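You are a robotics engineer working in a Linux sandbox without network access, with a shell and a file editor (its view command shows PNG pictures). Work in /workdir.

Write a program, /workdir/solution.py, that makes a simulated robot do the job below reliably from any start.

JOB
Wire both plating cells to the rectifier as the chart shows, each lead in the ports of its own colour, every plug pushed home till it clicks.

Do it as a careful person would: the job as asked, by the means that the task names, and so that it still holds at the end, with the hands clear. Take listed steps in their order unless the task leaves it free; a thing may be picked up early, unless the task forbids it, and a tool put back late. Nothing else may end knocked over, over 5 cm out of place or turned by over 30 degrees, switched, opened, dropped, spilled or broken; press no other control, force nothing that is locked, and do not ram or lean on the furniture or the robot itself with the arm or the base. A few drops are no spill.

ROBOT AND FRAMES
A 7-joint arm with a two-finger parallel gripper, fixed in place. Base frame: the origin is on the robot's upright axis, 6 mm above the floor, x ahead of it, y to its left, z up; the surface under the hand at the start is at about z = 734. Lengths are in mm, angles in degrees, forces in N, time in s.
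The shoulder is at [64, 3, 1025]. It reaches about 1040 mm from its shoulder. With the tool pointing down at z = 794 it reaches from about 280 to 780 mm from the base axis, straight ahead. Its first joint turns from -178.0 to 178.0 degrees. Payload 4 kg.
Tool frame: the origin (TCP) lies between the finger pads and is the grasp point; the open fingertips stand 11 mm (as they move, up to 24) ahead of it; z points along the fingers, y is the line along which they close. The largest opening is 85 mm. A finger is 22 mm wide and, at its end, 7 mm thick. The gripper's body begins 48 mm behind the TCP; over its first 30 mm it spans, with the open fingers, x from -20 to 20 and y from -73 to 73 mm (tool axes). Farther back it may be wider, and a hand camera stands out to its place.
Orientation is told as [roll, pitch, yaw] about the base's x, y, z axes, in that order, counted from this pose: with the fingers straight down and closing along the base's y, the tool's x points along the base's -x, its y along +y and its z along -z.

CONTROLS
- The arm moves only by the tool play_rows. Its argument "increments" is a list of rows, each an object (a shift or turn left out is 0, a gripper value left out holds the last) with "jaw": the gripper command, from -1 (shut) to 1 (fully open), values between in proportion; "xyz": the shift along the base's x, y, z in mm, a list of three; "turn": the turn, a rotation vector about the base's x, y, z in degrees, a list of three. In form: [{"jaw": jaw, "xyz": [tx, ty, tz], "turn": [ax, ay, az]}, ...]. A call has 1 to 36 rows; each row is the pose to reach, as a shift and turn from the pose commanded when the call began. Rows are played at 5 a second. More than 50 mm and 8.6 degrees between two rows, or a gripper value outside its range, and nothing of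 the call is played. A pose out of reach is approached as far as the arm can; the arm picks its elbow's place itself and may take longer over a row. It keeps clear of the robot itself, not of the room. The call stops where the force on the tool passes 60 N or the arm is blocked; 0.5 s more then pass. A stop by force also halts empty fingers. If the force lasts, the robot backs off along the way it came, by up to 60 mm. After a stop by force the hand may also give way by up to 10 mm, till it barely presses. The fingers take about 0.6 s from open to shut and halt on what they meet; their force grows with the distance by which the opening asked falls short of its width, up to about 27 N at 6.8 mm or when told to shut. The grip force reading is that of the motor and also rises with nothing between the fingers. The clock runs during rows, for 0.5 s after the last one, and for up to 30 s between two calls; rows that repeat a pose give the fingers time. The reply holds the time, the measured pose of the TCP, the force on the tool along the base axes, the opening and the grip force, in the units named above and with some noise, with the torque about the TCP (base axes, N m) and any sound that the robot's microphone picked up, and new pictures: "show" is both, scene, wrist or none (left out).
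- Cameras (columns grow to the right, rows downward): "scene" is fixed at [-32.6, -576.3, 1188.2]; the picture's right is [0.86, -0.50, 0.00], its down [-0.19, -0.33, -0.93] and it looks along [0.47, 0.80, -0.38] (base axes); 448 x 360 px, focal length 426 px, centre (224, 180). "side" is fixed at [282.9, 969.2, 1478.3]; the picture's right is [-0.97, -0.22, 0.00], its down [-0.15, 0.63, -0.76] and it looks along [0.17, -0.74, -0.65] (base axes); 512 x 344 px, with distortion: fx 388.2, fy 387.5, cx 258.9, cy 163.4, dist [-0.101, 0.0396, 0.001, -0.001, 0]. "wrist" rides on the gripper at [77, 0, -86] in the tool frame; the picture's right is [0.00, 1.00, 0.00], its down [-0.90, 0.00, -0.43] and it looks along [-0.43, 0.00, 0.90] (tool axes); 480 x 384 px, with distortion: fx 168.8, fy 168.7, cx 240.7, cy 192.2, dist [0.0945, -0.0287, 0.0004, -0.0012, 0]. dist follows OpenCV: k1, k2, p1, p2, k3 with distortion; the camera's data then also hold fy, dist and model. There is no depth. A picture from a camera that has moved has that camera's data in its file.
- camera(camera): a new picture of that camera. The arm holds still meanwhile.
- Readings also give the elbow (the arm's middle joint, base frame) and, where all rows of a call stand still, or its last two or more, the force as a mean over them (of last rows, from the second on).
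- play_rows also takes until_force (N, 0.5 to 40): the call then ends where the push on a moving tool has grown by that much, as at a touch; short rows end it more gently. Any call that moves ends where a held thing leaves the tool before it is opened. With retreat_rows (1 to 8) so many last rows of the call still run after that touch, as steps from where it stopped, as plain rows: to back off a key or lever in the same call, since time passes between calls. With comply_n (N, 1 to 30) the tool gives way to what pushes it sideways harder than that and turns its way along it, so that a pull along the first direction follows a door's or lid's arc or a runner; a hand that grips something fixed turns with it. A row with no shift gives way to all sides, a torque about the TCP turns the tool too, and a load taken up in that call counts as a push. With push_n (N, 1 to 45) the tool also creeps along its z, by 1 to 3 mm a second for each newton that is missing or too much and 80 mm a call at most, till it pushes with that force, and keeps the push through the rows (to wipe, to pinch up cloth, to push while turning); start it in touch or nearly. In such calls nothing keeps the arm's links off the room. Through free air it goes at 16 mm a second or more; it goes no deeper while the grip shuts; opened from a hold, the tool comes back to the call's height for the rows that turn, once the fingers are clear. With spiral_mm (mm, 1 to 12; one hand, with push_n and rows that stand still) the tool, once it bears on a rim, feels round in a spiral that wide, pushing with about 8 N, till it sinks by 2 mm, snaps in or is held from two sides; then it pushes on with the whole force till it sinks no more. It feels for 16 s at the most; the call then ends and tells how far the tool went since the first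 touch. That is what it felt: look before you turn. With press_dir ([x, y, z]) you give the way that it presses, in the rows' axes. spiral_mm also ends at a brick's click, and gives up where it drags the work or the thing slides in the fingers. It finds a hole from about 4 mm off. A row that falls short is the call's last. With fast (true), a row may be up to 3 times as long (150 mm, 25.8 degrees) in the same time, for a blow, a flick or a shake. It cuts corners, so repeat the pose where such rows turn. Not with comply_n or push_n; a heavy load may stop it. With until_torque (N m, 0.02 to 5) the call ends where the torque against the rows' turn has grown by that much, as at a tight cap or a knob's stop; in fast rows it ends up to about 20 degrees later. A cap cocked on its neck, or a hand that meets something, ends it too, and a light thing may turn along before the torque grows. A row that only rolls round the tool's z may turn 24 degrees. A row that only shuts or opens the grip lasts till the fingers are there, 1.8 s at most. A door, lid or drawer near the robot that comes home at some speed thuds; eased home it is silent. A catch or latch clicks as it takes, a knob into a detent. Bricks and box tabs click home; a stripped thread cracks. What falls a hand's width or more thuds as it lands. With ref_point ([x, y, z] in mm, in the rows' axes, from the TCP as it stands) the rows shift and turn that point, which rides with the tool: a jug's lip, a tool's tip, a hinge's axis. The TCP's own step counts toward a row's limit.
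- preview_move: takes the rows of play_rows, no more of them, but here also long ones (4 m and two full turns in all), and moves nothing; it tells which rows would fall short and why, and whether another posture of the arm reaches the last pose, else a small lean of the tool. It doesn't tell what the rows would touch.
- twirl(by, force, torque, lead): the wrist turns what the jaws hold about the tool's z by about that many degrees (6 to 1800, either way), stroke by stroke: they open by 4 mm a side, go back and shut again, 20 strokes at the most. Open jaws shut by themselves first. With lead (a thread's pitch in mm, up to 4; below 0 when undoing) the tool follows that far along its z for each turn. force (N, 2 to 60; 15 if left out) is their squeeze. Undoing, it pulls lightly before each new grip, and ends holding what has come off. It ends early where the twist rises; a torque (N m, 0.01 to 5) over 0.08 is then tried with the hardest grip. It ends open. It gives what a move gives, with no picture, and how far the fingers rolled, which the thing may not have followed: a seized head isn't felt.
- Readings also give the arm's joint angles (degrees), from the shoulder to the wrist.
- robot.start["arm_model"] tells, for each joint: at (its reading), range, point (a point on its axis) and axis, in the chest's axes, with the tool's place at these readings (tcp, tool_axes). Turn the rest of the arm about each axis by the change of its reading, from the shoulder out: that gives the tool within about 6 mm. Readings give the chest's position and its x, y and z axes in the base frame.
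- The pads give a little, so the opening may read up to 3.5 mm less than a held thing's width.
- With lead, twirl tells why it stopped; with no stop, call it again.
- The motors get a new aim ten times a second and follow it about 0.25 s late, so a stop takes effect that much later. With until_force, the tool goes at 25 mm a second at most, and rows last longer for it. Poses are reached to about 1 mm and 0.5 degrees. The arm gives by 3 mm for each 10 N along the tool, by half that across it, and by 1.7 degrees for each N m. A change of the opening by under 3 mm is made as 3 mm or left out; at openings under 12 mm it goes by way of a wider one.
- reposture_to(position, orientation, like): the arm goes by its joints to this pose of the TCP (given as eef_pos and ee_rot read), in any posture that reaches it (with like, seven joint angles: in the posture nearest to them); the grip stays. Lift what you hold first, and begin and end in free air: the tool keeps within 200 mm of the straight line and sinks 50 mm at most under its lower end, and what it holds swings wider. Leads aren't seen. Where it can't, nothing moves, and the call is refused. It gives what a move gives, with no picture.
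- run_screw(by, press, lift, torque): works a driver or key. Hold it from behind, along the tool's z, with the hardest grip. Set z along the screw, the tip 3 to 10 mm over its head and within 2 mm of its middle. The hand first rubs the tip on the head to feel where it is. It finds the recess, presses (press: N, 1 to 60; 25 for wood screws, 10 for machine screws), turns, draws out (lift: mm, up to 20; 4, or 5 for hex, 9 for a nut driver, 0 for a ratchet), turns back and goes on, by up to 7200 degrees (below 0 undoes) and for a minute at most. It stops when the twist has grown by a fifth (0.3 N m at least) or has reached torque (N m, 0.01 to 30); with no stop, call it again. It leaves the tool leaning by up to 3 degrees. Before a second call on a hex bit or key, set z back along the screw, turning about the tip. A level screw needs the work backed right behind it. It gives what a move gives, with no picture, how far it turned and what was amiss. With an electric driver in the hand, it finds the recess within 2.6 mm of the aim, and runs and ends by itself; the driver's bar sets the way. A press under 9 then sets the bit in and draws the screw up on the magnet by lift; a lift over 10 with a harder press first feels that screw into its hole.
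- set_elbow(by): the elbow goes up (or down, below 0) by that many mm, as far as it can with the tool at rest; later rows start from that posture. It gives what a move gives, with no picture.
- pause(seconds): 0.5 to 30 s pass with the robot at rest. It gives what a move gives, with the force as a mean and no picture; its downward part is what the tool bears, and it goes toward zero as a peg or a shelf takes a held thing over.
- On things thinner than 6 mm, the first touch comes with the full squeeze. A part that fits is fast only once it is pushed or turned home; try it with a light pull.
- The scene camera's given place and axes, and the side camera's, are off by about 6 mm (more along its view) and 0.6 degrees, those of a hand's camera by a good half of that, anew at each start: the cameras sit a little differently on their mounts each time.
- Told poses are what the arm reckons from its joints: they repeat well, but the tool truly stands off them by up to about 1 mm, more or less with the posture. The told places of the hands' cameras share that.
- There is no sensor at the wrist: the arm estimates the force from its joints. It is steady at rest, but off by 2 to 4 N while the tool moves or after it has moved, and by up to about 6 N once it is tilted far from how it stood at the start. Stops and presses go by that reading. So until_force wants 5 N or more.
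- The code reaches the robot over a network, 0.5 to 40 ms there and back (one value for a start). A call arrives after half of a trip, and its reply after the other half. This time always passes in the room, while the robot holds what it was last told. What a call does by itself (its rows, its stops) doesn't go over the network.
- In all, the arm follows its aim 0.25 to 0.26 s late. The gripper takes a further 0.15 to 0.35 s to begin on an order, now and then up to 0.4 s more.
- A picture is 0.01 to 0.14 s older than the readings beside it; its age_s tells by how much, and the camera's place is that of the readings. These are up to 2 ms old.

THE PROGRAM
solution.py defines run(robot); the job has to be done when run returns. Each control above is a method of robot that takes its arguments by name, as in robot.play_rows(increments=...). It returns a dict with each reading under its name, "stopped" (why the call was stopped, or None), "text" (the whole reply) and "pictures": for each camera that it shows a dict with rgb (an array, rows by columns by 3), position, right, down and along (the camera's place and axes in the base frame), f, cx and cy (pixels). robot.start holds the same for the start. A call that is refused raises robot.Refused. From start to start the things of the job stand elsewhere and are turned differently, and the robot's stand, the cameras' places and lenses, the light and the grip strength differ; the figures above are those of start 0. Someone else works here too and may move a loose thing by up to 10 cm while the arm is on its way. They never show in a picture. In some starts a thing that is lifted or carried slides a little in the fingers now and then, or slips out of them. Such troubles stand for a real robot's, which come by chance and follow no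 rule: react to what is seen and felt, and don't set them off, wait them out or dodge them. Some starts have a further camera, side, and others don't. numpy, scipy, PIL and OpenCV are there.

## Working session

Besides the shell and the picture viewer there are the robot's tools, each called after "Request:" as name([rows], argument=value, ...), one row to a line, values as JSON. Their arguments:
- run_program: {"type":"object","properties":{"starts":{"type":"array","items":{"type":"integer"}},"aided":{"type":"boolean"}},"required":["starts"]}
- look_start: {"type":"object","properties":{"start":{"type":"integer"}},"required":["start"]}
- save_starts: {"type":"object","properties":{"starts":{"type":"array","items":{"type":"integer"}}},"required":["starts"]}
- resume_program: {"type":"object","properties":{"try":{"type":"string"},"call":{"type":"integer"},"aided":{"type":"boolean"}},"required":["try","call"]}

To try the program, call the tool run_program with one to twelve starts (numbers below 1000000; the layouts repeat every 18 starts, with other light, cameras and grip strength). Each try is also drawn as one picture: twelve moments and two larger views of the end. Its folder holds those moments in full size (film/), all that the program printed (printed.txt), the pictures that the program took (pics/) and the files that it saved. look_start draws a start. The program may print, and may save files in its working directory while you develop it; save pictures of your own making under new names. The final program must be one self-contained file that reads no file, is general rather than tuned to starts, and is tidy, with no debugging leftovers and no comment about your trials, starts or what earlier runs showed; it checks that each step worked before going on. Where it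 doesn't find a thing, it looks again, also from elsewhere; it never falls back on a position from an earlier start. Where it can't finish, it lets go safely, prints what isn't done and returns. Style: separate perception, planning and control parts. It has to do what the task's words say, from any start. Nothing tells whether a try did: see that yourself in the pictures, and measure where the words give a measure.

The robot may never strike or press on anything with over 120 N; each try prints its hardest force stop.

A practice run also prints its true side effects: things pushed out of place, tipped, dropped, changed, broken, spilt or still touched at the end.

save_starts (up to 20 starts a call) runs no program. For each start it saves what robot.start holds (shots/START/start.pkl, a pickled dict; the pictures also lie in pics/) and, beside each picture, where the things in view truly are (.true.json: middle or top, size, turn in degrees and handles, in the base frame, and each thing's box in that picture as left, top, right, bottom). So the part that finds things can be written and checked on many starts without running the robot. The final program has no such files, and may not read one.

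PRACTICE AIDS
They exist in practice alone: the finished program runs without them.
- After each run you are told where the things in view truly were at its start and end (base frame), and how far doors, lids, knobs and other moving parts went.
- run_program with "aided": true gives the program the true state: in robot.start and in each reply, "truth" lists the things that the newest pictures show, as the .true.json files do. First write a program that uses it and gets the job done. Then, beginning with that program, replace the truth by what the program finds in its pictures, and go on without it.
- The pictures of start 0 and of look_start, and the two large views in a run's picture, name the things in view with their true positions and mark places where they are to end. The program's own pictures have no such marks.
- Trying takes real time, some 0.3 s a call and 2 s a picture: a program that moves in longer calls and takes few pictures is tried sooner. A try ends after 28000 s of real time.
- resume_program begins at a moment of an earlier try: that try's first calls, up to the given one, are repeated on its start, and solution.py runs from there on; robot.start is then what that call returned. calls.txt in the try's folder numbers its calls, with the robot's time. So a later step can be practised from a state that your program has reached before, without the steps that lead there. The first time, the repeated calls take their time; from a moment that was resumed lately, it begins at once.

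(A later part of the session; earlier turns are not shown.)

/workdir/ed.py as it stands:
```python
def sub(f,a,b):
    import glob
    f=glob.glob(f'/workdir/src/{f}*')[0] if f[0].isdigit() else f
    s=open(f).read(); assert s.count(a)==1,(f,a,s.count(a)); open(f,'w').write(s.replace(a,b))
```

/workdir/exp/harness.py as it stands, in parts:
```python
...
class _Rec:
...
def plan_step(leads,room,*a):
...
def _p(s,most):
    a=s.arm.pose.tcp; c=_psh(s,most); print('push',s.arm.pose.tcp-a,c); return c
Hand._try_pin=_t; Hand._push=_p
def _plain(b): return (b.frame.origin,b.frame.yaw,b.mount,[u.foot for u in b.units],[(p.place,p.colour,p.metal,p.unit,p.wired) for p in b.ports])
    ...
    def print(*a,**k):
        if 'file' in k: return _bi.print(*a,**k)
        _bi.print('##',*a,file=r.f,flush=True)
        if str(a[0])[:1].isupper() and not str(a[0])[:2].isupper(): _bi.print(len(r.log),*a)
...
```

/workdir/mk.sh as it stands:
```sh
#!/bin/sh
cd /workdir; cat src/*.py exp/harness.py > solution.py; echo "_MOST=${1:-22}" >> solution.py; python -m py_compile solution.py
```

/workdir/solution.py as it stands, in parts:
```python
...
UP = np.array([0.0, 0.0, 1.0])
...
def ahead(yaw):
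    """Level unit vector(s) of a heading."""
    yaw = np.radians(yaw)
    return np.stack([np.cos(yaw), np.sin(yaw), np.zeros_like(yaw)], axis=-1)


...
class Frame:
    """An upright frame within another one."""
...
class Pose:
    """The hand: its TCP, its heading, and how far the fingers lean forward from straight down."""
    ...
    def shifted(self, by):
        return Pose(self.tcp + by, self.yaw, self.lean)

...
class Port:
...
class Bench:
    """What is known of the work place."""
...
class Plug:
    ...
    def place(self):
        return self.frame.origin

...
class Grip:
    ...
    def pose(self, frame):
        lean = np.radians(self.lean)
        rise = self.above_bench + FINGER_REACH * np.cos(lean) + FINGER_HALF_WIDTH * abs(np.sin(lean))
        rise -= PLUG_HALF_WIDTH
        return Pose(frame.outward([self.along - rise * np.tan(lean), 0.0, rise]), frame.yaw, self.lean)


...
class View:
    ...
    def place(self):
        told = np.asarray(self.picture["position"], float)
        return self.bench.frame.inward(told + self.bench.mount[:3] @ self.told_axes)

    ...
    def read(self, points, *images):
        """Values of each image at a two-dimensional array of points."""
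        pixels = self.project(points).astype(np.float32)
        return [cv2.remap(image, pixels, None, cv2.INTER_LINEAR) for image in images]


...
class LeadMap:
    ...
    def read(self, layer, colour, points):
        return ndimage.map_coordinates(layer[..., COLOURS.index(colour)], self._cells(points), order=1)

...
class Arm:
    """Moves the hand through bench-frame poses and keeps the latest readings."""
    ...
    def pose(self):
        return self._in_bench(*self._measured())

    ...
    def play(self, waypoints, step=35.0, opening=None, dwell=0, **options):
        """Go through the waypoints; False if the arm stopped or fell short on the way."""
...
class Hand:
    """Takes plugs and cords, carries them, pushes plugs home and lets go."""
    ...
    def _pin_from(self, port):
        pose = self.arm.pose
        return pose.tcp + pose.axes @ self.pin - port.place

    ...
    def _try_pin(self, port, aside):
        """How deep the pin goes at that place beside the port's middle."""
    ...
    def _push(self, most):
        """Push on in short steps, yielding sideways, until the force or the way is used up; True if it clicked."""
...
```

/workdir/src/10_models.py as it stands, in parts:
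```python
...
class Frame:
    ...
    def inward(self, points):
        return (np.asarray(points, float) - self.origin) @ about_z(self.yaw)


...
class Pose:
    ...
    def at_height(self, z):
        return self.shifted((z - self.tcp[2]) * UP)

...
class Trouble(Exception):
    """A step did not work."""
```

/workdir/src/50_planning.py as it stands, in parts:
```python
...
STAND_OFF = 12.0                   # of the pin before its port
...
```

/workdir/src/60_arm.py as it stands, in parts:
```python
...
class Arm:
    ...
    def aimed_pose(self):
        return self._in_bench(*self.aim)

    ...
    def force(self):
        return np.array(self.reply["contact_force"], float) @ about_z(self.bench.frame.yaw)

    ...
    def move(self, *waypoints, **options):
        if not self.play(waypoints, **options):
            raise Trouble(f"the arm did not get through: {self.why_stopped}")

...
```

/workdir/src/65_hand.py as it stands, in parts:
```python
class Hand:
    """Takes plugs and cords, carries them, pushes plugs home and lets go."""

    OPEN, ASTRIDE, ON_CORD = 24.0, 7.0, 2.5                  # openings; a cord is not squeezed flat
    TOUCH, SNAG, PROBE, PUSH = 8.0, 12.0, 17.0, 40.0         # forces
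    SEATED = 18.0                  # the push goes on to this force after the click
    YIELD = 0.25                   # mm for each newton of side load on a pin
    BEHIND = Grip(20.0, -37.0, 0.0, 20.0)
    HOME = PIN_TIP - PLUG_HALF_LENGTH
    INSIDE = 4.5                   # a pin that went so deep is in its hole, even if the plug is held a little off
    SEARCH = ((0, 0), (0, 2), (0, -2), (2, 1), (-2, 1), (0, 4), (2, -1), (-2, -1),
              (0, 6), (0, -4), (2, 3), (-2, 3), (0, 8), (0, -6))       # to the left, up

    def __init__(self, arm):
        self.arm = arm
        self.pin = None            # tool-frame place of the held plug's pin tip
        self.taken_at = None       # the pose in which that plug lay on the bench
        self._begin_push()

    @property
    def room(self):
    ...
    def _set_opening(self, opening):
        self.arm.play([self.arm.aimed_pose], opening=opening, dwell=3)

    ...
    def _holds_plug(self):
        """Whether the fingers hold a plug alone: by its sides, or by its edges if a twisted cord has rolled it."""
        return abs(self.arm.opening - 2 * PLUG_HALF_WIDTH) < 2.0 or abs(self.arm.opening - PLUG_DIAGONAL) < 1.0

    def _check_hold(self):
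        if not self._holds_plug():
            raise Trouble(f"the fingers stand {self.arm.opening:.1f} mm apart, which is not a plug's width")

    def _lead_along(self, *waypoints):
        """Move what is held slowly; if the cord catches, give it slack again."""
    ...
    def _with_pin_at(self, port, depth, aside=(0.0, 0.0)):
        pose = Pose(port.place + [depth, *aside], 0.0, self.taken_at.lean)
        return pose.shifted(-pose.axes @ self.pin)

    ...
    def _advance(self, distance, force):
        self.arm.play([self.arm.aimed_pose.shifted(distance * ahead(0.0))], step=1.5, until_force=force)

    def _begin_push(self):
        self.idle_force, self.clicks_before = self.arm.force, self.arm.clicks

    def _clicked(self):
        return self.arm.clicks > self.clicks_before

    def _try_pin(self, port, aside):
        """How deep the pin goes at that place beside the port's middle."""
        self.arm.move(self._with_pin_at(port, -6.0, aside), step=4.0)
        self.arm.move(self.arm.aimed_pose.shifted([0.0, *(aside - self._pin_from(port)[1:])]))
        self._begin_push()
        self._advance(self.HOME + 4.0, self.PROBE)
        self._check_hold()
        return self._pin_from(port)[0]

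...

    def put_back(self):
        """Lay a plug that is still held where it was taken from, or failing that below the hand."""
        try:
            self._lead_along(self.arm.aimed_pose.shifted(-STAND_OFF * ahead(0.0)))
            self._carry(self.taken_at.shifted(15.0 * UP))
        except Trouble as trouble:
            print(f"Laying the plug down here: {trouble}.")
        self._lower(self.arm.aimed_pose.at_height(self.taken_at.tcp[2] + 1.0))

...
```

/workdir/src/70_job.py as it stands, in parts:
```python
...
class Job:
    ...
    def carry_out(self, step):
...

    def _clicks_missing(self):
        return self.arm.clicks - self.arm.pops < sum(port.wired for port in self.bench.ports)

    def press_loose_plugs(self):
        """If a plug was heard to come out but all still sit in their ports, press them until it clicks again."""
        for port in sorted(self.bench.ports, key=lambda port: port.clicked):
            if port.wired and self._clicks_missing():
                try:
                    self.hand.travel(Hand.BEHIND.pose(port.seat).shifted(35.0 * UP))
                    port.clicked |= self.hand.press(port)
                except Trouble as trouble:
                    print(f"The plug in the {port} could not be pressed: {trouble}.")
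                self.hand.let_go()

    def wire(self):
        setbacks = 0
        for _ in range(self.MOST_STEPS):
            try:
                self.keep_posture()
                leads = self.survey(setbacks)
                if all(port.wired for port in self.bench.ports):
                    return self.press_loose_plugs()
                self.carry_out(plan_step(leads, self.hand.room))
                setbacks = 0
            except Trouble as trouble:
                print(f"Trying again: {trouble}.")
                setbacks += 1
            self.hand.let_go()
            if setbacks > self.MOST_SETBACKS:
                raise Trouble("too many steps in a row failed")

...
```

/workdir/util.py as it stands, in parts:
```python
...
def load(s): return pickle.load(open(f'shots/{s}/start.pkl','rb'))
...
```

```bash
cd /workdir && awk '/^## STEP 0/,/^## push/' runs/016_start85/trace.txt | cut -c1-110 | head -12; python - <<'E'
import pickle,numpy as np
n=pickle.load(open('runs/016_start85/notes.pkl','rb'))
b=n[0][1]
src=open('final_v1.py').read()
src+=f'''
def run(robot):
    np.set_printoptions(precision=1,suppress=True,linewidth=170)
    bench=Bench(Frame(np.array({b[0].tolist()}),{b[1]}),np.array({b[2].tolist()}))
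    if 'arm_model' not in robot.start: robot.start['arm_model']={{'point':[[0,0,0],[64,3,0]]}}
    arm=Arm(robot,bench); hand=Hand(arm)
    port=Port(np.array([-80.4,-215.9,40.0]),'yellow','nickel','cell')
    p=arm.pose; hand.taken_at=Pose(p.tcp,0,20.0); hand.pin=(port.place-[12,0,0]-p.tcp)@p.axes*[1,0,1]
    def wig(w):
        mid=Pose(arm.pose.tcp-ahead(0.0),0.0,20.0); out=[]
        for side in (1,-1):
            arm.play([mid,mid.shifted([0,side*w,0])],step=3.0); out.append(np.r_[hand._pin_from(port),arm.force,arm.opening])
        arm.play([mid]); print('   wig',w,out[0],out[1],'dF %.1f dy %.1f'%(out[1][4]-out[0][4],out[0][1]-out[1][1]),hand._pin_from(port))
    for aside in ((0,6),(4,0),(0,-3),(0,0),(0,2),(2,-1),(0,14),(0,0)):
        d=hand._try_pin(port,aside); print(aside,round(d,1),arm.force,bool(arm.reply['stopped'])); wig(3.0)
    print(hand._push(12.0),hand._pin_from(port))
'''
open('solution.py','w').write(src)
E
```

```text
## STEP 0 y(-119,-42,1)>-215
44 75.0  [535.4, 96.3, 820.0] [0.0, -20.1, 8.6] F [-0.2, -0.9, 0.7] w 23.7 0.0 q [-8, 35, -28, 117, -118, -20,
45 camera
46 75.8  [535.6, 95.2, 805.1] [-0.1, -20.1, 8.7] F [-0.4, 1.1, 1.3] w 23.7 0.0 q [-5, 36, -24, 118, -114, -16,
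47 78.2 {'until_force': 8.0} [536.2, 95.8, 760.4] [-0.1, -20.1, 8.7] F [0.6, -0.9, 0.0] w 23.7 0.1 q [8, 40, -
48 80.1  [536.1, 95.8, 760.4] [-0.1, -20.1, 8.7] F [0.4, -0.7, 0.3] w 14.1 34.4 q [8, 40, -6, 120, -89, -5, -9
49 87.9 {'until_force': 12.0} [547.3, -17.4, 815.4] [0.0, -20.1, 7.2] F [0.2, 0.6, -0.4] w 14.1 35.2 q [-29, 3
50 91.8 {'until_force': 12.0} [553.4, -76.3, 793.7] [0.0, -20.1, 6.9] F [0.5, 1.2, 0.3] w 14.1 34.6 q [-36, 42
51 92.9  [559.0, -76.0, 793.8] [-0.1, -20.1, 6.8] F [-0.3, 1.4, -0.4] w 14.1 34.3 q [-36, 43, -35, 114, -118, 
52 93.6  [560.0, -76.5, 793.7] [0.0, -20.1, 6.8] F [-0.1, 1.0, -0.4] w 14.1 34.7 q [-36, 43, -35, 114, -118, -
53 96.9 {'until_force': 17.0} [574.2, -75.1, 793.4] [-0.1, -19.7, 6.8] F [-11.3, -1.2, 4.2] w 14.1 34.2 q [-36
## probe (0, 0) [ 9.6 -0.2 -0.2] [-11.4   0.1   4.2]
```

Request:
resume_program(try="016_start85", call=50)

```text
start 85: the program ran to its end; ended at 162 s after 55 calls; force stops 0; side effects: yellow lead2 b is still touched; picture: runs/019_start85/film.png
truly, at the start (base frame, mm): black lead middle [471.0, 513.0, 736.0]; black plug middle [563.0, 593.0, 740.0], turned -68.0 degrees; black plug middle [592.0, 519.0, 740.0], turned -68.0 degrees; yellow lead middle [361.0, 354.0, 736.0]; yellow plug middle [479.0, 384.0, 740.0], turned -95.0 degrees; yellow plug middle [472.0, 305.0, 740.0], turned -95.0 degrees; red lead middle [351.0, 216.0, 736.0]; red plug middle [467.0, 253.0, 740.0], turned -91.0 degrees; red plug middle [466.0, 173.0, 740.0], turned -91.0 degrees; yellow lead middle [432.0, 114.0, 736.0]; yellow plug middle [540.0, 175.0, 740.0], turned -82.0 degrees; yellow plug middle [551.0, 96.0, 740.0], turned -82.0 degrees; black lead middle [433.0, 19.0, 736.0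]; black plug middle [550.0, 52.0, 740.0], turned -93.0 degrees; black plug middle [545.0, -28.0, 740.0], turned -93.0 degrees; red lead middle [438.0, -139.0, 736.0]
truly, at the end (base frame, mm): black lead middle [471.0, 513.0, 736.0]; black plug middle [563.0, 593.0, 740.0], turned -68.0 degrees; yellow lead middle [361.0, 354.0, 736.0]; yellow plug middle [479.0, 384.0, 740.0], turned -95.0 degrees; yellow plug middle [472.0, 305.0, 740.0], turned -95.0 degrees; red lead middle [351.0, 216.0, 736.0]; red plug middle [467.0, 253.0, 740.0], turned -91.0 degrees; red plug middle [466.0, 173.0, 740.0], turned -91.0 degrees; yellow lead middle [475.0, 11.0, 746.0]; yellow plug middle [537.0, 169.0, 740.0], turned -38.0 degrees; yellow plug middle [593.0, -73.0, 773.0], turned -83.0 degrees; black lead middle [433.0, 19.0, 736.0]; black plug middle [550.0, 52.0, 740.0], turned -93.0 degrees; black plug middle [545.0, -28.0, 740.0], turned -93.0 degrees; red lead middle [438.0, -139.0, 736.0]; red plug middle [560.0, -151.0, 740.0], turned -115.0 degrees
(0, 6) -2.0 [-2.1  0.1  0. ] True
   wig 3.0 [-2.1  2.4  6.6 -1.2 -0.6  0.  14.1] [-2.8 -3.7  6.2 -0.2  1.  -0.2 14.1] dF 1.6 dy 6.1 [-3.2 -0.4  6.5]
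(4, 0) -2.0 [-0.1  0.8  0.2] True
   wig 3.0 [-2.2  7.2  0.4  0.9  0.4  0.4 14.1] [-2.1  1.2  0.2  0.2  0.8  0.4 14.1] dF 0.4 dy 6.0 [-2.2  3.8 -0. ]
(0, -3) -1.8 [ 0.6  0.7 -0.6] True
   wig 3.0 [-1.9  3.4 -2.8  0.4  1.3 -0.8 14.1] [-2.2 -3.8 -3.2 -0.2  1.4 -0.4 14.1] dF 0.2 dy 7.2 [-2.1 -0.7 -3.3]
(0, 0) 9.1 [-12.3  -1.    3.6] False
   wig 3.0 [ 9.1 -0.4 -0.9 -0.8 -3.5 -2.8 14.1] [ 9.1 -0.7 -0.9 -0.6  1.4 -2.9 14.1] dF 4.9 dy 0.3 [ 9.1 -0.6 -0.9]
(0, 2) 8.7 [-9.3 -0.9 -0.9] False
   wig 3.0 [ 8.8 -0.3 -0.2  2.6 -3.5 -4.2 14.1] [ 8.7 -0.5 -0.2  1.6  2.3 -3.3 14.1] dF 5.9 dy 0.2 [ 8.7 -0.4 -0.1]
(2, -1) -1.7 [-1.5  0.8  0.3] True
   wig 3.0 [-2.1  4.4 -1.6 -0.2  0.3 -0.4 14.1] [-2.2 -1.5 -2.5  0.2  0.8 -1.  14.1] dF 0.5 dy 5.9 [-2.1  1.7 -2.3]
(0, 14) -1.9 [-1.3  0.8 -0.7] True
   wig 3.0 [-1.6  3.3 14.4 -1.3  1.5 -0.8 14.1] [-2.2 -2.7 14.2  0.8  1.  -1.4 14.1] dF -0.5 dy 6.0 [-2.3  0.4 14.3]
(0, 0) 9.1 [-11.5   0.3   3.5] False
   wig 3.0 [ 9.1  0.2 -0.4  0.5 -4.4 -3.6 14.1] [ 9.1 -0.  -0.4 -0.1  1.8 -2.9 14.1] dF 6.2 dy 0.2 [ 9.1  0.  -0.4]
True [14.1 -0.  -0.2]
```

```bash
cd /workdir && python - <<'E'
from ed import sub
sub('65','''    INSIDE = 4.5                   # a pin that went so deep is in its hole, even if the plug is held a little off
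    SEARCH = ((0, 0), (0, 2), (0, -2), (2, 1), (-2, 1), (0, 4), (2, -1), (-2, -1),
              (0, 6), (0, -4), (2, 3), (-2, 3), (0, 8), (0, -6))       # to the left, up
''','''    RIM = -1.5                     # the depth at which a pin meets the face of a port
    SWING, MOST_SLIP = 3.0, 9.0
    SEARCH = ((0, 0), (0, 2), (0, -2), (0, 4), (0, -4), (2, 0), (-2, 0), (0, 6), (0, -6),
              (2, 3), (-2, 3), (2, -3), (-2, -3), (0, 8), (0, -8))     # to the left, up
''')
s=open('src/65_hand.py').read()
a=s.index('    def _try_pin'); b=s.index('    def put_back')
s=s[:a]+'''    def _ease_off(self):
        self.arm.play([Pose(self.arm.pose.tcp - ahead(0.0), 0.0, self.arm.aimed_pose.lean)], step=3.0)

    def _try_pin(self, port, aside):
        """Advance the pin at that place beside the port's middle."""
        self.arm.move(self._with_pin_at(port, -6.0, aside), step=4.0)
        self.arm.move(self.arm.aimed_pose.shifted([0.0, *(aside - self._pin_from(port)[1:])]))
        self._begin_push()
        self._advance(self.HOME + 4.0, self.PROBE)
        self._ease_off()
        self._check_hold()

    def _pin_is_in(self):
        """Whether the pin is held from both sides, so that the hand cannot swing to the left and right."""
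        middle, reached = self.arm.aimed_pose, []
        for side in (1, -1, 0):
            self.arm.play([middle.shifted(side * self.SWING * ahead(90.0))], step=3.0)
            reached.append(self.arm.pose.tcp[1])
        return np.ptp(reached) < self.SWING

    def find_hole(self, port):
        """Try the pin on the port's middle, then around it; a touch on the rim tells how far the plug has slid."""
        slid = 0.0
        for aside in self.SEARCH:
            self._try_pin(port, aside)
            early = self.RIM - self._pin_from(port)[0]
            if self._clicked() or self._pin_is_in():
                return
            self.pin, slid = self.pin + early * ahead(0.0) @ self.arm.pose.axes, slid + early
            if abs(slid) > self.MOST_SLIP:
                raise Trouble("the plug has slipped too far in the fingers")
        raise Trouble(f"the pin did not find the {port}")

    def _push(self, most):
        """Push on in short steps, yielding sideways, until the force or the way is used up; the hardest force."""
        end, hardest = self.arm.pose.tcp[0] + most, 0.0
        for _ in range(16):
            load = self.arm.force - self.idle_force
            hardest = max(hardest, -load[0])
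            if -load[0] > (self.SEATED if self._clicked() else self.PUSH) or self.arm.pose.tcp[0] > end:
                break
            self.arm.play([self.arm.aimed_pose.shifted([3.0, *(self.YIELD * load[1:])])], step=1.5)
        self._ease_off()
        return hardest

    def press(self, port):
        """Push a plug that sticks in a port by its shoulders, the fingers astride its cord; True at a click."""
        pose = self.BEHIND.pose(port.seat)
        self._set_opening(self.BEHIND.opening)
        self._lead_along(pose.at_height(max(pose.tcp[2], self.arm.pose.tcp[2])), pose)
        self._set_opening(self.ASTRIDE)
        self._begin_push()
        if self._push(self.HOME) < self.TOUCH and not self._clicked():
            port.wired = port.clicked = False
            raise Trouble(f"the fingers met no plug in the {port}")
        return self._clicked()

    def _draw_out(self, port):
        """Take a plug in a port again and pull; True if it came out in the fingers."""
        self._set_opening(self.OPEN)
        self.arm.play([self._with_pin_at(port, self.HOME - 3.0)], step=5.0, until_force=self.TOUCH)
        self._set_opening(0.0)
        self._advance(-self.HOME - STAND_OFF, self.PUSH)
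        return self._holds_plug() and self._pin_from(port)[0] < 0.0

    def push_home(self, port):
        """Push the held plug home, by its shoulders if need be; one that does not click is drawn out if it comes."""
        self._push(self.HOME + 5.0 - self._pin_from(port)[0])
        if not (self._clicked() or self._pin_is_in()):
            raise Trouble(f"the pin slid off the {port}")
        taken_at, self.taken_at, port.wired = self.taken_at, None, True
        port.clicked = self._clicked() or self.press(port)
        if not port.clicked:
            self.taken_at = taken_at
            if self._draw_out(port):
                port.wired = False
                raise Trouble(f"the plug did not click in the {port}")
            self.taken_at = None

'''+s[b:]
open('src/65_hand.py','w').write(s)
sub('70','''                    print(f"The plug in the {port} could not be pressed: {trouble}.")''','''                    print(f"Pressing at the {port} did not work: {trouble}.")''')
sub('70','''                if all(port.wired for port in self.bench.ports):
                    return self.press_loose_plugs()
                self.carry_out(plan_step(leads, self.hand.room))
''','''                if self._all_wired():
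                    self.press_loose_plugs()
                    if self._all_wired():
                        return
                else:
                    self.carry_out(plan_step(leads, self.hand.room))
''')
sub('70','''    def _clicks_missing(self):''','''    def _all_wired(self):
        return all(port.wired for port in self.bench.ports)

    def _clicks_missing(self):''')
h=open('exp/harness.py').read()
h=h.replace("Hand._try_pin=_t; Hand._push=_p","""_in=Hand._pin_is_in
def _i(s):
    k=len(_R[0].log); c=_in(s); print('swing',round(float(np.ptp([s.arm.bench.frame.inward(e[2]['eef_pos'])[1] for e in _R[0].log[k:]])),1),c); return c
Hand._try_pin=_t; Hand._push=_p; Hand._pin_is_in=_i""").replace("s.arm.pose.tcp-a,c)","s.arm.pose.tcp-a,round(c,1),s._clicked())")
open('exp/harness.py','w').write(h)
E
./mk.sh 40; awk 'length>120' src/*.py | wc -l
```

```text
0
```

```bash
cd /workdir && cat > exp/fault.py <<'E'
_take=Hand.take; _rng=[]
def _tk(s,plug,grip,db):
    _take(s,plug,grip,db)
    if not _rng: _rng.append(np.random.default_rng(int(abs(plug.place[1])*100)))
    r=_rng[0]
    if r.random()<0.7:
        d,a=r.uniform(-17,17),r.uniform(-6,6)
        old=Pose(UP,0,s.taken_at.lean); new=Pose(UP,0,s.taken_at.lean+d)
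        if 2<new.lean<42:
            pad=s.pin-(31-grip.along)*ahead(0.)@old.axes
            s.pin=pad+(31-grip.along+a)*ahead(0.)@new.axes; s.taken_at.lean=new.lean
            print('FAULT',round(d),round(a,1))
Hand.take=_tk
E
./mk.sh 30; cat exp/fault.py >> solution.py
cat > ins.py <<'E'
import sys,re,glob
for d in sorted(glob.glob('runs/'+sys.argv[1]+'*')):
    steps=[]
    for l in open(d+'/trace.txt'):
        if not l.startswith('## '): continue
        w=l[3:].strip()
        if w.startswith('STEP'): steps.append([w.split()[1]+('S' if 'SHIFT' in w else '')])
        elif not steps or w.startswith('leads'): pass
        elif w.startswith('probe'):
            m=re.match(r'probe \((.*?), (.*?)\) \[(.*?)\]',w); steps[-1].append('%.0f'%float(m.group(3).split()[0]))
        elif w.startswith('swing'): steps[-1][-1]+='/'+w.split()[1] if float(w.split()[1])<5 else ''
        elif w.startswith('push'): steps[-1].append('P%s,%.0fN,%s'%(w.replace('[',' ').split()[1],float(w.split()[-2]),w.split()[-1][0]))
        else: steps[-1].append('<'+w.replace('Trying again: ','').replace('FAULT ','')[:36]+'>')
    print(d[5:]); 
    for s in steps:
        t=' '.join(s)
        if len(s)>3 or '<' in t or len(sys.argv)>2: print('  ',t)
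E
```

```text
(no output)
```

Request:
run_program(starts=[74,79,70,55])

```text
start 74: the program ran to its end; ended at 2994 s after 1953 calls; force stops 0; side effects: none; picture: runs/020_start74/film.png
truly, at the start (base frame, mm): black lead middle [350.0, 510.0, 739.0]; black plug middle [467.0, 544.0, 743.0], turned -93.0 degrees; black plug middle [463.0, 464.0, 743.0], turned -93.0 degrees; yellow lead middle [378.0, 301.0, 739.0]; yellow plug middle [450.0, 399.0, 743.0], turned -56.0 degrees; yellow plug middle [495.0, 333.0, 743.0], turned -56.0 degrees; red lead middle [589.0, 172.0, 739.0]; red plug middle [579.0, 207.0, 743.0], turned -56.0 degrees; red plug middle [623.0, 141.0, 743.0], turned -56.0 degrees; yellow lead middle [425.0, 116.0, 739.0]; yellow plug middle [540.0, 158.0, 743.0], turned -89.0 degrees; yellow plug middle [541.0, 78.0, 743.0], turned -89.0 degrees; black lead middle [435.0, -42.0, 739.0]; black plug middle [543.0, 16.0, 743.0], turned -81.0 degrees; black plug middle [555.0, -63.0, 743.0], turned -81.0 degrees; red lead middle [445.0, -204.0, 739.0]
truly, at the end (base frame, mm): black lead middle [350.0, 510.0, 739.0]; black plug middle [467.0, 544.0, 743.0], turned -93.0 degrees; black plug middle [463.0, 464.0, 743.0], turned -93.0 degrees; yellow lead middle [361.0, 304.0, 739.0]; yellow plug middle [445.0, 394.0, 743.0], turned -62.0 degrees; yellow plug middle [485.0, 313.0, 743.0], turned -69.0 degrees; red lead middle [589.0, 322.0, 762.0]; red plug middle [566.0, 403.0, 776.0], turned -86.0 degrees; red plug middle [660.0, 224.0, 776.0], turned -86.0 degrees; yellow lead middle [528.0, 46.0, 756.0]; yellow plug middle [670.0, 84.0, 776.0], turned -86.0 degrees; yellow plug middle [598.0,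 -28.0, 776.0], turned -86.0 degrees; black lead middle [550.0, -1.0, 757.0]; black plug middle [667.0, 124.0, 776.0], turned -85.0 degrees; black plug middle [578.0, -183.0, 750.0], turned -147.0 degrees; red lead middle [537.0, 54.0, 763.0]
155 Trying again: the plug has slipped too far in the fingers.
332 Trying again: the plug did not click in the yellow port of the zinc cell.
533 Trying again: the plug has slipped too far in the fingers.
697 Trying again: the fingers met no plug in the red port of the zinc cell.
850 Trying again: the fingers met no plug in the red port of the zinc cell.
908 Trying again: the plug has slipped too far in the fingers.
992 Trying again: the plug has slipped too far in the fingers.
1086 Trying again: the plug has slipped too far in the fingers.
1179 Trying again: the plug has slipped too far in the fingers.
1301 Trying again: the plug has slipped too far in the fingers.
1356 Trying again: the plug has slipped too far in the fingers.
1452 Trying again: the plug has slipped too far in the fingers.
1524 Trying again: the plug has slipped too far in the fingers.
1657 Trying again: the pin did not find the red port of the nickel cell.
1711 Trying again: the plug has slipped too far in the fingers.
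1832 Trying again: the plug has slipped too far in the fingers.
1947 Trying again: the plug has slipped too far in the fingers.
1954 Not done: the yellow port of the zinc cell is empty; the black port of the zinc cell is empty; the black port of the nickel cell is empty; the black port of the zinc channel is empty; the yellow port of the zinc channel is empty.
steps 30 real 3838 cpu 405

start 79: the program ran to its end; ended at 2546 s after 1539 calls; force stops 0; side effects: none; picture: runs/020_start79/film.png
truly, at the start (base frame, mm): black lead middle [351.0, 410.0, 734.0]; black plug middle [471.0, 434.0, 738.0], turned -98.0 degrees; black plug middle [460.0, 355.0, 738.0], turned -98.0 degrees; yellow lead middle [329.0, 250.0, 734.0]; yellow plug middle [437.0, 306.0, 738.0], turned -82.0 degrees; yellow plug middle [449.0, 227.0, 738.0], turned -82.0 degrees; red lead middle [440.0, 200.0, 734.0]; red plug middle [565.0, 235.0, 738.0], turned -115.0 degrees; red plug middle [531.0, 163.0, 738.0], turned -115.0 degrees; yellow lead middle [414.0, -13.0, 734.0]; yellow plug middle [511.0, 60.0, 738.0], turned -72.0 degrees; yellow plug middle [536.0, -16.0, 738.0], turned -72.0 degrees; black lead middle [383.0, -180.0, 734.0]; black plug middle [450.0, -78.0, 738.0], turned -53.0 degrees; black plug middle [499.0, -141.0, 738.0], turned -52.0 degrees; red lead middle [445.0, -329.0, 734.0]
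truly, at the end (base frame, mm): black lead middle [415.0, 444.0, 743.0]; black plug middle [552.0, 393.0, 771.0], turned -87.0 degrees; black plug middle [385.0, 350.0, 749.0], turned -159.0 degrees; yellow lead middle [496.0, 250.0, 752.0]; yellow plug middle [555.0, 349.0, 771.0], turned -86.0 degrees; yellow plug middle [643.0, 204.0, 771.0], turned -87.0 degrees; red lead middle [516.0, 173.0, 751.0]; red plug middle [557.0, 305.0, 771.0], turned -86.0 degrees; red plug middle [647.0, 125.0, 771.0], turned -87.0 degrees; yellow lead middle [514.0, -50.0, 750.0]; yellow plug middle [656.0, -15.0, 771.0], turned -87.0 degrees; yellow plug middle [583.0, -126.0, 771.0], turned -87.0 degrees; black lead middle [528.0, -86.0, 750.0]; black plug middle [654.0, 25.0, 771.0], turned -86.0 degrees; black plug middle [588.0, -214.0, 771.0], turned -87.0 degrees; red lead middle [562.0, -42.0, 766.0]
150 Trying again: the plug has slipped too far in the fingers.
563 Trying again: the plug did not click in the yellow port of the nickel channel.
953 Trying again: the plug has slipped too far in the fingers.
1011 Trying again: the plug has slipped too far in the fingers.
1126 Trying again: the plug has slipped too far in the fingers.
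1177 Trying again: the plug has slipped too far in the fingers.
1250 Trying again: the black plug is no longer where it was seen.
1326 Trying again: the plug has slipped too far in the fingers.
1370 Trying again: the plug has slipped too far in the fingers.
1406 Trying again: the plug has slipped too far in the fingers.
1450 Trying again: the plug has slipped too far in the fingers.
1510 Trying again: the plug has slipped too far in the fingers.
1537 Trying again: the fingers came down on something.
1540 Not done: the black port of the zinc channel is empty.
steps 30 real 3108 cpu 273

start 70: the program ran to its end; ended at 2008 s after 1328 calls; force stops 0; side effects: none; picture: runs/020_start70/film.png
truly, at the start (base frame, mm): black lead middle [201.0, 605.0, 733.0]; black plug middle [242.0, 720.0, 737.0], turned -39.0 degrees; black plug middle [305.0, 670.0, 737.0], turned -39.0 degrees; yellow lead middle [377.0, 416.0, 733.0]; yellow plug middle [449.0, 514.0, 737.0], turned -54.0 degrees; yellow plug middle [494.0, 448.0, 737.0], turned -56.0 degrees; red lead middle [276.0, 383.0, 734.0]; red plug middle [363.0, 469.0, 737.0], turned -64.0 degrees; red plug middle [397.0, 397.0, 738.0], turned -65.0 degrees; yellow lead middle [397.0, 281.0, 735.0]; yellow plug middle [481.0, 377.0, 737.0], turned -57.0 degrees; yellow plug middle [510.0, 303.0, 737.0], turned -57.0 degrees; black lead middle [410.0, 186.0, 734.0]; black plug middle [502.0, 246.0, 737.0], turned -83.0 degrees; black plug middle [540.0, 177.0, 737.0], turned -76.0 degrees; red lead middle [571.0, -61.0, 733.0]
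truly, at the end (base frame, mm): black lead middle [353.0, 492.0, 754.0]; black plug middle [328.0, 632.0, 770.0], turned -58.0 degrees; black plug middle [521.0, 478.0, 770.0], turned -58.0 degrees; yellow lead middle [349.0, 479.0, 752.0]; yellow plug middle [352.0, 595.0, 770.0], turned -57.0 degrees; yellow plug middle [499.0, 511.0, 770.0], turned -58.0 degrees; red lead middle [383.0, 433.0, 749.0]; red plug middle [375.0, 558.0, 770.0], turned -57.0 degrees; red plug middle [542.0, 444.0, 770.0], turned -58.0 degrees; yellow lead middle [530.0, 220.0, 756.0]; yellow plug middle [618.0, 326.0, 770.0], turned -57.0 degrees; yellow plug middle [606.0, 193.0, 770.0], turned -58.0 degrees; black lead middle [547.0, 194.0, 750.0]; black plug middle [596.0, 359.0, 770.0], turned -57.0 degrees; black plug middle [654.0, 119.0, 770.0], turned -58.0 degrees; red lead middle [515.0, 234.0, 759.0]
124 Trying again: the plug did not click in the black port of the nickel cell.
399 Trying again: the plug has slipped too far in the fingers.
928 Trying again: the fingers met no plug in the yellow port of the zinc channel.
1329 Both cells are wired, and every plug clicked home.
steps 19 real 2507 cpu 245

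start 55: the program ran to its end; ended at 1678 s after 1171 calls; force stops 0; side effects: none; picture: runs/020_start55/film.png
truly, at the start (base frame, mm): black lead middle [104.0, 517.0, 734.0]; black plug middle [153.0, 629.0, 738.0], turned -43.0 degrees; black plug middle [211.0, 574.0, 738.0], turned -43.0 degrees; yellow lead middle [198.0, 348.0, 734.0]; yellow plug middle [273.0, 444.0, 738.0], turned -57.0 degrees; yellow plug middle [316.0, 377.0, 738.0], turned -57.0 degrees; red lead middle [283.0, 439.0, 734.0]; red plug middle [396.0, 486.0, 738.0], turned -86.0 degrees; red plug middle [401.0, 406.0, 738.0], turned -86.0 degrees; yellow lead middle [423.0, 331.0, 734.0]; yellow plug middle [471.0, 443.0, 738.0], turned -42.0 degrees; yellow plug middle [530.0, 389.0, 738.0], turned -42.0 degrees; black lead middle [322.0, 195.0, 734.0]; black plug middle [404.0, 284.0, 738.0], turned -62.0 degrees; black plug middle [442.0, 213.0, 738.0], turned -62.0 degrees; red lead middle [510.0, 39.0, 734.0]
truly, at the end (base frame, mm): black lead middle [327.0, 531.0, 755.0]; black plug middle [295.0, 670.0, 771.0], turned -55.0 degrees; black plug middle [495.0, 524.0, 771.0], turned -55.0 degrees; yellow lead middle [322.0, 519.0, 753.0]; yellow plug middle [320.0, 633.0, 771.0], turned -55.0 degrees; yellow plug middle [472.0, 557.0, 771.0], turned -55.0 degrees; red lead middle [358.0, 473.0, 750.0]; red plug middle [346.0, 597.0, 771.0], turned -55.0 degrees; red plug middle [516.0, 490.0, 771.0], turned -55.0 degrees; yellow lead middle [496.0, 269.0, 751.0]; yellow plug middle [598.0, 377.0, 771.0], turned -55.0 degrees; yellow plug middle [594.0, 244.0, 771.0], turned -55.0 degrees; black lead middle [524.0, 248.0, 758.0]; black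 plug middle [575.0, 410.0, 771.0], turned -55.0 degrees; black plug middle [644.0, 172.0, 771.0], turned -55.0 degrees; red lead middle [535.0, 300.0, 759.0]
648 Trying again: the fingers met no plug in the yellow port of the zinc channel.
899 Trying again: the fingers met no plug in the black port of the zinc cell.
1172 Both cells are wired, and every plug clicked home.
steps 18 real 2175 cpu 183
```

```bash
cd /workdir && python ins.py 020 | cut -c1-170 | head -80
```

```text
020_start55
   3 <2 2.0> 11/0.6 P6.3,24N,T
   5 <13 3.3> 2 -2 -1 -2 -1 -2 -1 -2 2/1.0 P2.6,43N,F/0.3 P13.3,21N,T
   6 <-5 1.0> -0 7/1.0 P6.5,41N,T
   7 <-10 -0.3> -0 -2 -2 -0 -3 -1 -1 4/0.5 P0.8,40N,F/0.7 P10.,20N,T
   9 <-14 1.4> 0 -2 -1 -2 -2 -2 -2 -1 -2 -2 -1 -1 -2 3/0.7 P3.7,40N,F/0.4 P17.9,1N,F <the fingers met no plug in the yello>
   12 <1 0.5> 10/0.6 P5.3,21N,T
   13 <-13 -4.6> -5 -2 -1 -1 -2/4.9 -2 -1 -2 -2 -1 -2 -2 -0 3/0.7 P2.8,38N,F/0.5 P16.8,0N,F <the fingers met no plug in the black>
   15 <0 2.9> 10/0.8 P6.5,23N,T
   16 <-4 3.0> 0 7/0.8 P4.5,34N,F/0.6 P11.1,20N,T
   17 <16 3.5> 2 -2 -1/4.5 -2 -2 -1 -2 -1 2/0.6 P3.4,39N,F/0.7 P12.9,28N,T <Both cells are wired, and every plug>
020_start70
   0 <-9 -5.9> -7 -1 -2 5/0.6 P3.7,31N,F/0.6 P4.1,29N,F <the plug did not click in the black >
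   2 <-6 -1.7> -4 -2 -1 6/0.6 P7.2,34N,F/0.5 P11.2,39N,T
   3 <4 -1.9> 6/0.4 P7.3,28N,T
   4 <15 2.2> -1 -0 -2 -1 -1 -1 -2 -1 -0 -0 -1 0 2 <the plug has slipped too far in the >
   5 <-4 -0.0> -2 -2 8/0.5 P7.5,28N,T
   6 <0 -0.4> 10/0.7 P4.1,21N,T
   10 <-13 1.2> -0 -2 -1 -2 -2 -2 -1 -2 -2 -1 -2 -1 -2 4/0.8 P4.6,35N,F/0.6 P14.1,19N,T
   12 <-16 -0.5> -1 -2 -2 -1 -2 -2 -1 -1 -2 -2 -1 -2 -1 3/0.8 P18.3,39N,F/0.4 P17.5,2N,F <the fingers met no plug in the yello>
   14 <8 -2.9> -4 -1 4/0.9 P20.1,31N,T
   16 <-12 -1.2> -2/4.9 -2 -2 -2 -1 -1 -2 4/0.6 P17.4,36N,F/0.5 P20.8,20N,T
   18 <-10 -5.9> -9 -2 -1 -2 -2 -1 -2 3/0.8 P3.8,30N,F/0.8 P14.,21N,T <Both cells are wired, and every plug>
020_start74
   0 <14 -2.1> -3 -1 -2 -2 -1 -1 -2 -0 -1 -0 -0 -1 0 0 3 <the plug has slipped too far in the >
   1 <-6 2.7> 3 6/0.7 P9.4,30N,T
   2 <-13 -5.7> -6 -2 -2 -1 -2 -2 -2 4/0.9 P3.9,32N,F/1.0 P16.1,16N,F <the plug did not click in the yellow>
   5 <2 -5.4> 9 P0.,20N,T
   7 <2 -2.1> -2 -1 -0 0 2 3 <the plug has slipped too far in the >
   8 <14 -2.2> -2 -2 -1 -3 -0 -1 -2 -2 -0 -2 -1 -2 -1 -2 1/1.6 P7.4,34N,F/0.6 P18.1,2N,F <the fingers met no plug in the red p>
   9 <-14 0.4> 0 -1 -2 -2 -2 -2 -1 -1 -2 -2 -1 -1 -2 3/1.1 P3.8,34N,F/0.7 P17.9,1N,F <the fingers met no plug in the red p>
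   10 -1 -1 -0 3 5 <the plug has slipped too far in the >
   11 <-4 -4.5> -5 -1 -0 0 -0 -0 3 7 <the plug has slipped too far in the >
   13 1 -1 -0 0 1 7 <the plug has slipped too far in the >
   14 <1 -2.5> 7/0.9 P5.5,19N,T
   15 1 -0 4 6 <the plug has slipped too far in the >
   17 <-5 -3.4> -4 -2 -1 -1 -1 -1 1 0 1 4 <the plug has slipped too far in the >
   18 <1 -4.6> -4 2 2 9 <the plug has slipped too far in the >
   19 <3 -5.2> 4/0.7 P5.6,27N,T
   20 2 -1 -0 3 <the plug has slipped too far in the >
   22 <6 -3.4> 1 1 4 <the plug has slipped too far in the >
   23 <13 -3.4> -4 -2 -2 -1 -0 -1 -2 -1 -2 -2 -1 -1 -1 -0 -1 <the pin did not find the red port of>
   24 1 -0 1 10 <the plug has slipped too far in the >
   26 <16 1.4> -0 -1 -1 -0 -2 -1 -1 -0 -1 1 <the plug has slipped too far in the >
   28 <-11 5.9> 3 6/0.7 P14.,34N,T
   29 <15 -5.0> 1 6 <the plug has slipped too far in the > <Not done: the yellow port of the zin>
020_start79
   0 <15 2.9> 2 -1 -0 -2 -2 -1 -1 -1 -1 -1/4.9 -1 -1 -1 0 <the plug has slipped too far in the >
   5 <-12 -2.1> -4 -1 -2 -1 -2 -2 -1 4/0.7 P18.4,35N,F/0.4 P16.8,17N,T
   6 <-12 5.0> 3 -1 -2 -2 -1 -2 -2 -1 -2 -1 -2 -2 -1 3/0.8 P19.9,35N,F/0.4 P4.2,39N,F <the plug did not click in the yellow>
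   7 <-6 1.9> 2 6/0.7 P11.8,33N,T
   10 <4 1.1> -1 -2 7/0.3 P7.,23N,T
   11 <1 5.3> 13/0.8 P7.4,22N,T
   13 <15 -2.5> -3 -1 -2 -0 -2 -1 -1 -0 -1 -1 -1 -1 -0 1 2 <the plug has slipped too far in the >
   14 1 0 0 5 <the plug has slipped too far in the >
   16 <2 3.5> 12/0.7 P7.,23N,T
   17 <11 -0.7> -1 2 5 <the plug has slipped too far in the >
   18 -5 5 7 <the plug has slipped too far in the >
   21 <the black plug is no longer where it>
   23 <-9 1.4> -8 1 5 8 <the plug has slipped too far in the >
   24 <16 -1.8> 7 7 <the plug has slipped too far in the >
   25 <11 -5.1> 8 <the plug has slipped too far in the >
   26 7 6 <the plug has slipped too far in the >
   28 11 <the plug has slipped too far in the >
   29S <the fingers came down on something.> <Not done: the black port of the zinc>
```

```bash
cd /workdir && ls runs | tail -5 && cat src/*.py > solution.py && python - <<'E'
import re
for d in ('020_start74','020_start79'):
    steps=[]
    for l in open(f'runs/{d}/trace.txt'):
        if l.startswith('## STEP'): steps.append([l[8:].strip(),[],'',None])
        elif steps and l.startswith('## FAULT'): steps[-1][2]+=' F'+l[8:].strip()
        elif steps and l.startswith('## Trying'): steps[-1][2]+=' !!'+l[17:40]
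        elif steps and l.startswith('## probe'): steps[-1][1].append(w)
        elif ' w ' in l:
            w=re.search(r' w (\S+)',l).group(1)
            if steps and not steps[-1][3]: steps[-1][3]=l.split()[0]
    print(d)
    for s in steps[6 if '74' in d else 12:]: print('  ',s[3],s[0],'w',s[1][:1]+s[1][-1:],s[2].strip())
E
```

```text
019_start85
020_start55
020_start70
020_start74
020_start79
020_start74
   461 6 SHIFT b(-138,-271,-56)k0(-138,-271,-31)>(-182,-262,+0) g0/0/1 w [] 
   485 7 b(-176,-277,-64)>-303 w ['13.9', '13.9'] F2 -2.1 !!the plug has slipped to
   555 8 r(-99,29,-7)>215 w ['13.9', '13.9'] F14 -2.2 !!the fingers met no plug
   715 9 r(-97,153,-3)>215D w ['13.9', '13.9'] F-14 0.4 !!the fingers met no plug
   868 10 b(-174,-282,-65)>-303 g12/-4/1 w ['13.9', '13.9'] !!the plug has slipped to
   930 11 b(-164,-295,-60)>-303 w ['13.9', '13.9'] F-4 -4.5 !!the plug has slipped to
   1014 12 SHIFT b(-163,-293,-61)k0(-155,-309,-61)>(-191,-282,+0) g0/0/1 w [] 
   1038 13 b(-180,-302,-66)>-303 w ['13.9', '13.9'] !!the plug has slipped to
   1108 14 r(-102,160,14)>215D g12/-4/1 w ['13.9', '13.9'] F1 -2.5
   1146 15 b(-177,-304,-65)>-303 g12/-4/1 w ['13.9', '13.9'] !!the plug has slipped to
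   1201 16 SHIFT b(-174,-306,-63)k0(-170,-315,-63)>(-175,-270,+0) g0/0/1 w [] 
   1225 17 b(-175,-259,-48)>-303 w ['13.9', '13.9'] F-5 -3.4 !!the plug has slipped to
   1323 18 b(-169,-258,-37)>-303 g12/-4/1 w ['13.9', '13.9'] F1 -4.6 !!the plug has slipped to
   1378 19 r(-144,-346,-2)>-30L-230 w ['13.9', '13.9'] F3 -5.2
   1419 20 b(-137,-283,-34)>-303 g12/-4/1 w ['13.9', '13.9'] !!the plug has slipped to
   1473 21 SHIFT b(-134,-283,-35)k0(-129,-286,-35)>(-134,-331,+0) g12/0/1 w [] 
   1497 22 b(-139,-327,-50)>-303 w ['13.9', '13.9'] F6 -3.4 !!the plug has slipped to
   1546 23 r(-202,-284,-82)>-259 w ['13.9', '13.9'] F13 -3.4 !!the pin did not find th
   1678 24 b(-133,-324,-52)>-303 g12/-4/1 w ['13.9', '13.9'] !!the plug has slipped to
   1733 25 SHIFT b(-128,-323,-46)k0(-140,-310,-46)>(-145,-355,+0) g0/0/1 w [] 
   1757 26 r(-200,-288,-80)>-259 g12/-4/1 w ['13.9', '13.9'] F16 1.4 !!the plug has slipped to
   1853 27 SHIFT r(-198,-293,-79)k0(-196,-303,-79)>(-219,-264,+45) g0/0/1 w [] 
   1877 28 r(-223,-256,-77)>-259 w ['13.9', '13.9'] F-11 5.9
   1927 29 b(-132,-362,-61)>-303 g12/-4/1 w ['13.9', '13.9'] F15 -5.0 !!the plug has slipped to
020_start79
   802 12 y(-205,152,-15)>110 w ['14.0', '14.0'] 
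   841 13 b(-189,273,-11)>70 w ['14.0', '14.0'] F15 -2.5 !!the plug has slipped to
   976 14 b(-181,285,7)>70L-230 g12/-4/1 w ['14.0', '14.0'] !!the plug has slipped to
   1034 15 SHIFT b(-179,287,36)k2(-224,254,37)>(-307,237,-45) g0/0/0 w [] 
   1058 16 b(-198,300,-5)>304 w ['14.0', '14.0'] F2 3.5
   1098 17 b(-252,207,-63)>70 w ['14.0', '14.0'] F11 -0.7 !!the plug has slipped to
   1150 18 b(-250,200,-70)>70 g10/-9/5 w ['14.0', '14.0'] !!the plug has slipped to
   1200 19 SHIFT b(-252,177,-94)k0(-252,177,85)>(-257,221,+45) g0/0/1 w [] 
   1224 20 SHIFT b(-262,216,-75)k0(-265,226,104)>(-251,269,+45) g0/0/1 w [] 
   1248 21 b(-249,262,-61)>70 g12/-4/1 w [] !!the black plug is no lo
   1266 22 SHIFT b(-247,252,-68)k0(-244,243,-68)>(-214,277,+45) g0/0/1 w [] 
   1290 23 b(-232,279,-50)>70 w ['14.0', '14.0'] F-9 1.4 !!the plug has slipped to
   1350 24 b(-224,262,-57)>70 g12/-4/1 w ['14.0', '14.0'] F16 -1.8 !!the plug has slipped to
   1393 25 b(-212,268,-25)>70 g12/-4/1 w ['14.0', '14.0'] F11 -5.1 !!the plug has slipped to
   1429 26 b(-191,259,-21)>70D g12/-4/1 w ['14.0', '14.0'] !!the plug has slipped to
   1472 27 SHIFT b(-222,255,-49)k2(-257,298,-53)>(-293,324,+0) g0/0/0 w [] 
   1496 28 b(-263,286,-58)>70 g12/-9/1 w ['18.7', '18.7'] !!the plug has slipped to
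   1533 29 SHIFT b(-257,275,-64)k0(-253,266,-64)>(-211,284,+45) g0/0/1 w [] !!the fingers came down o
```

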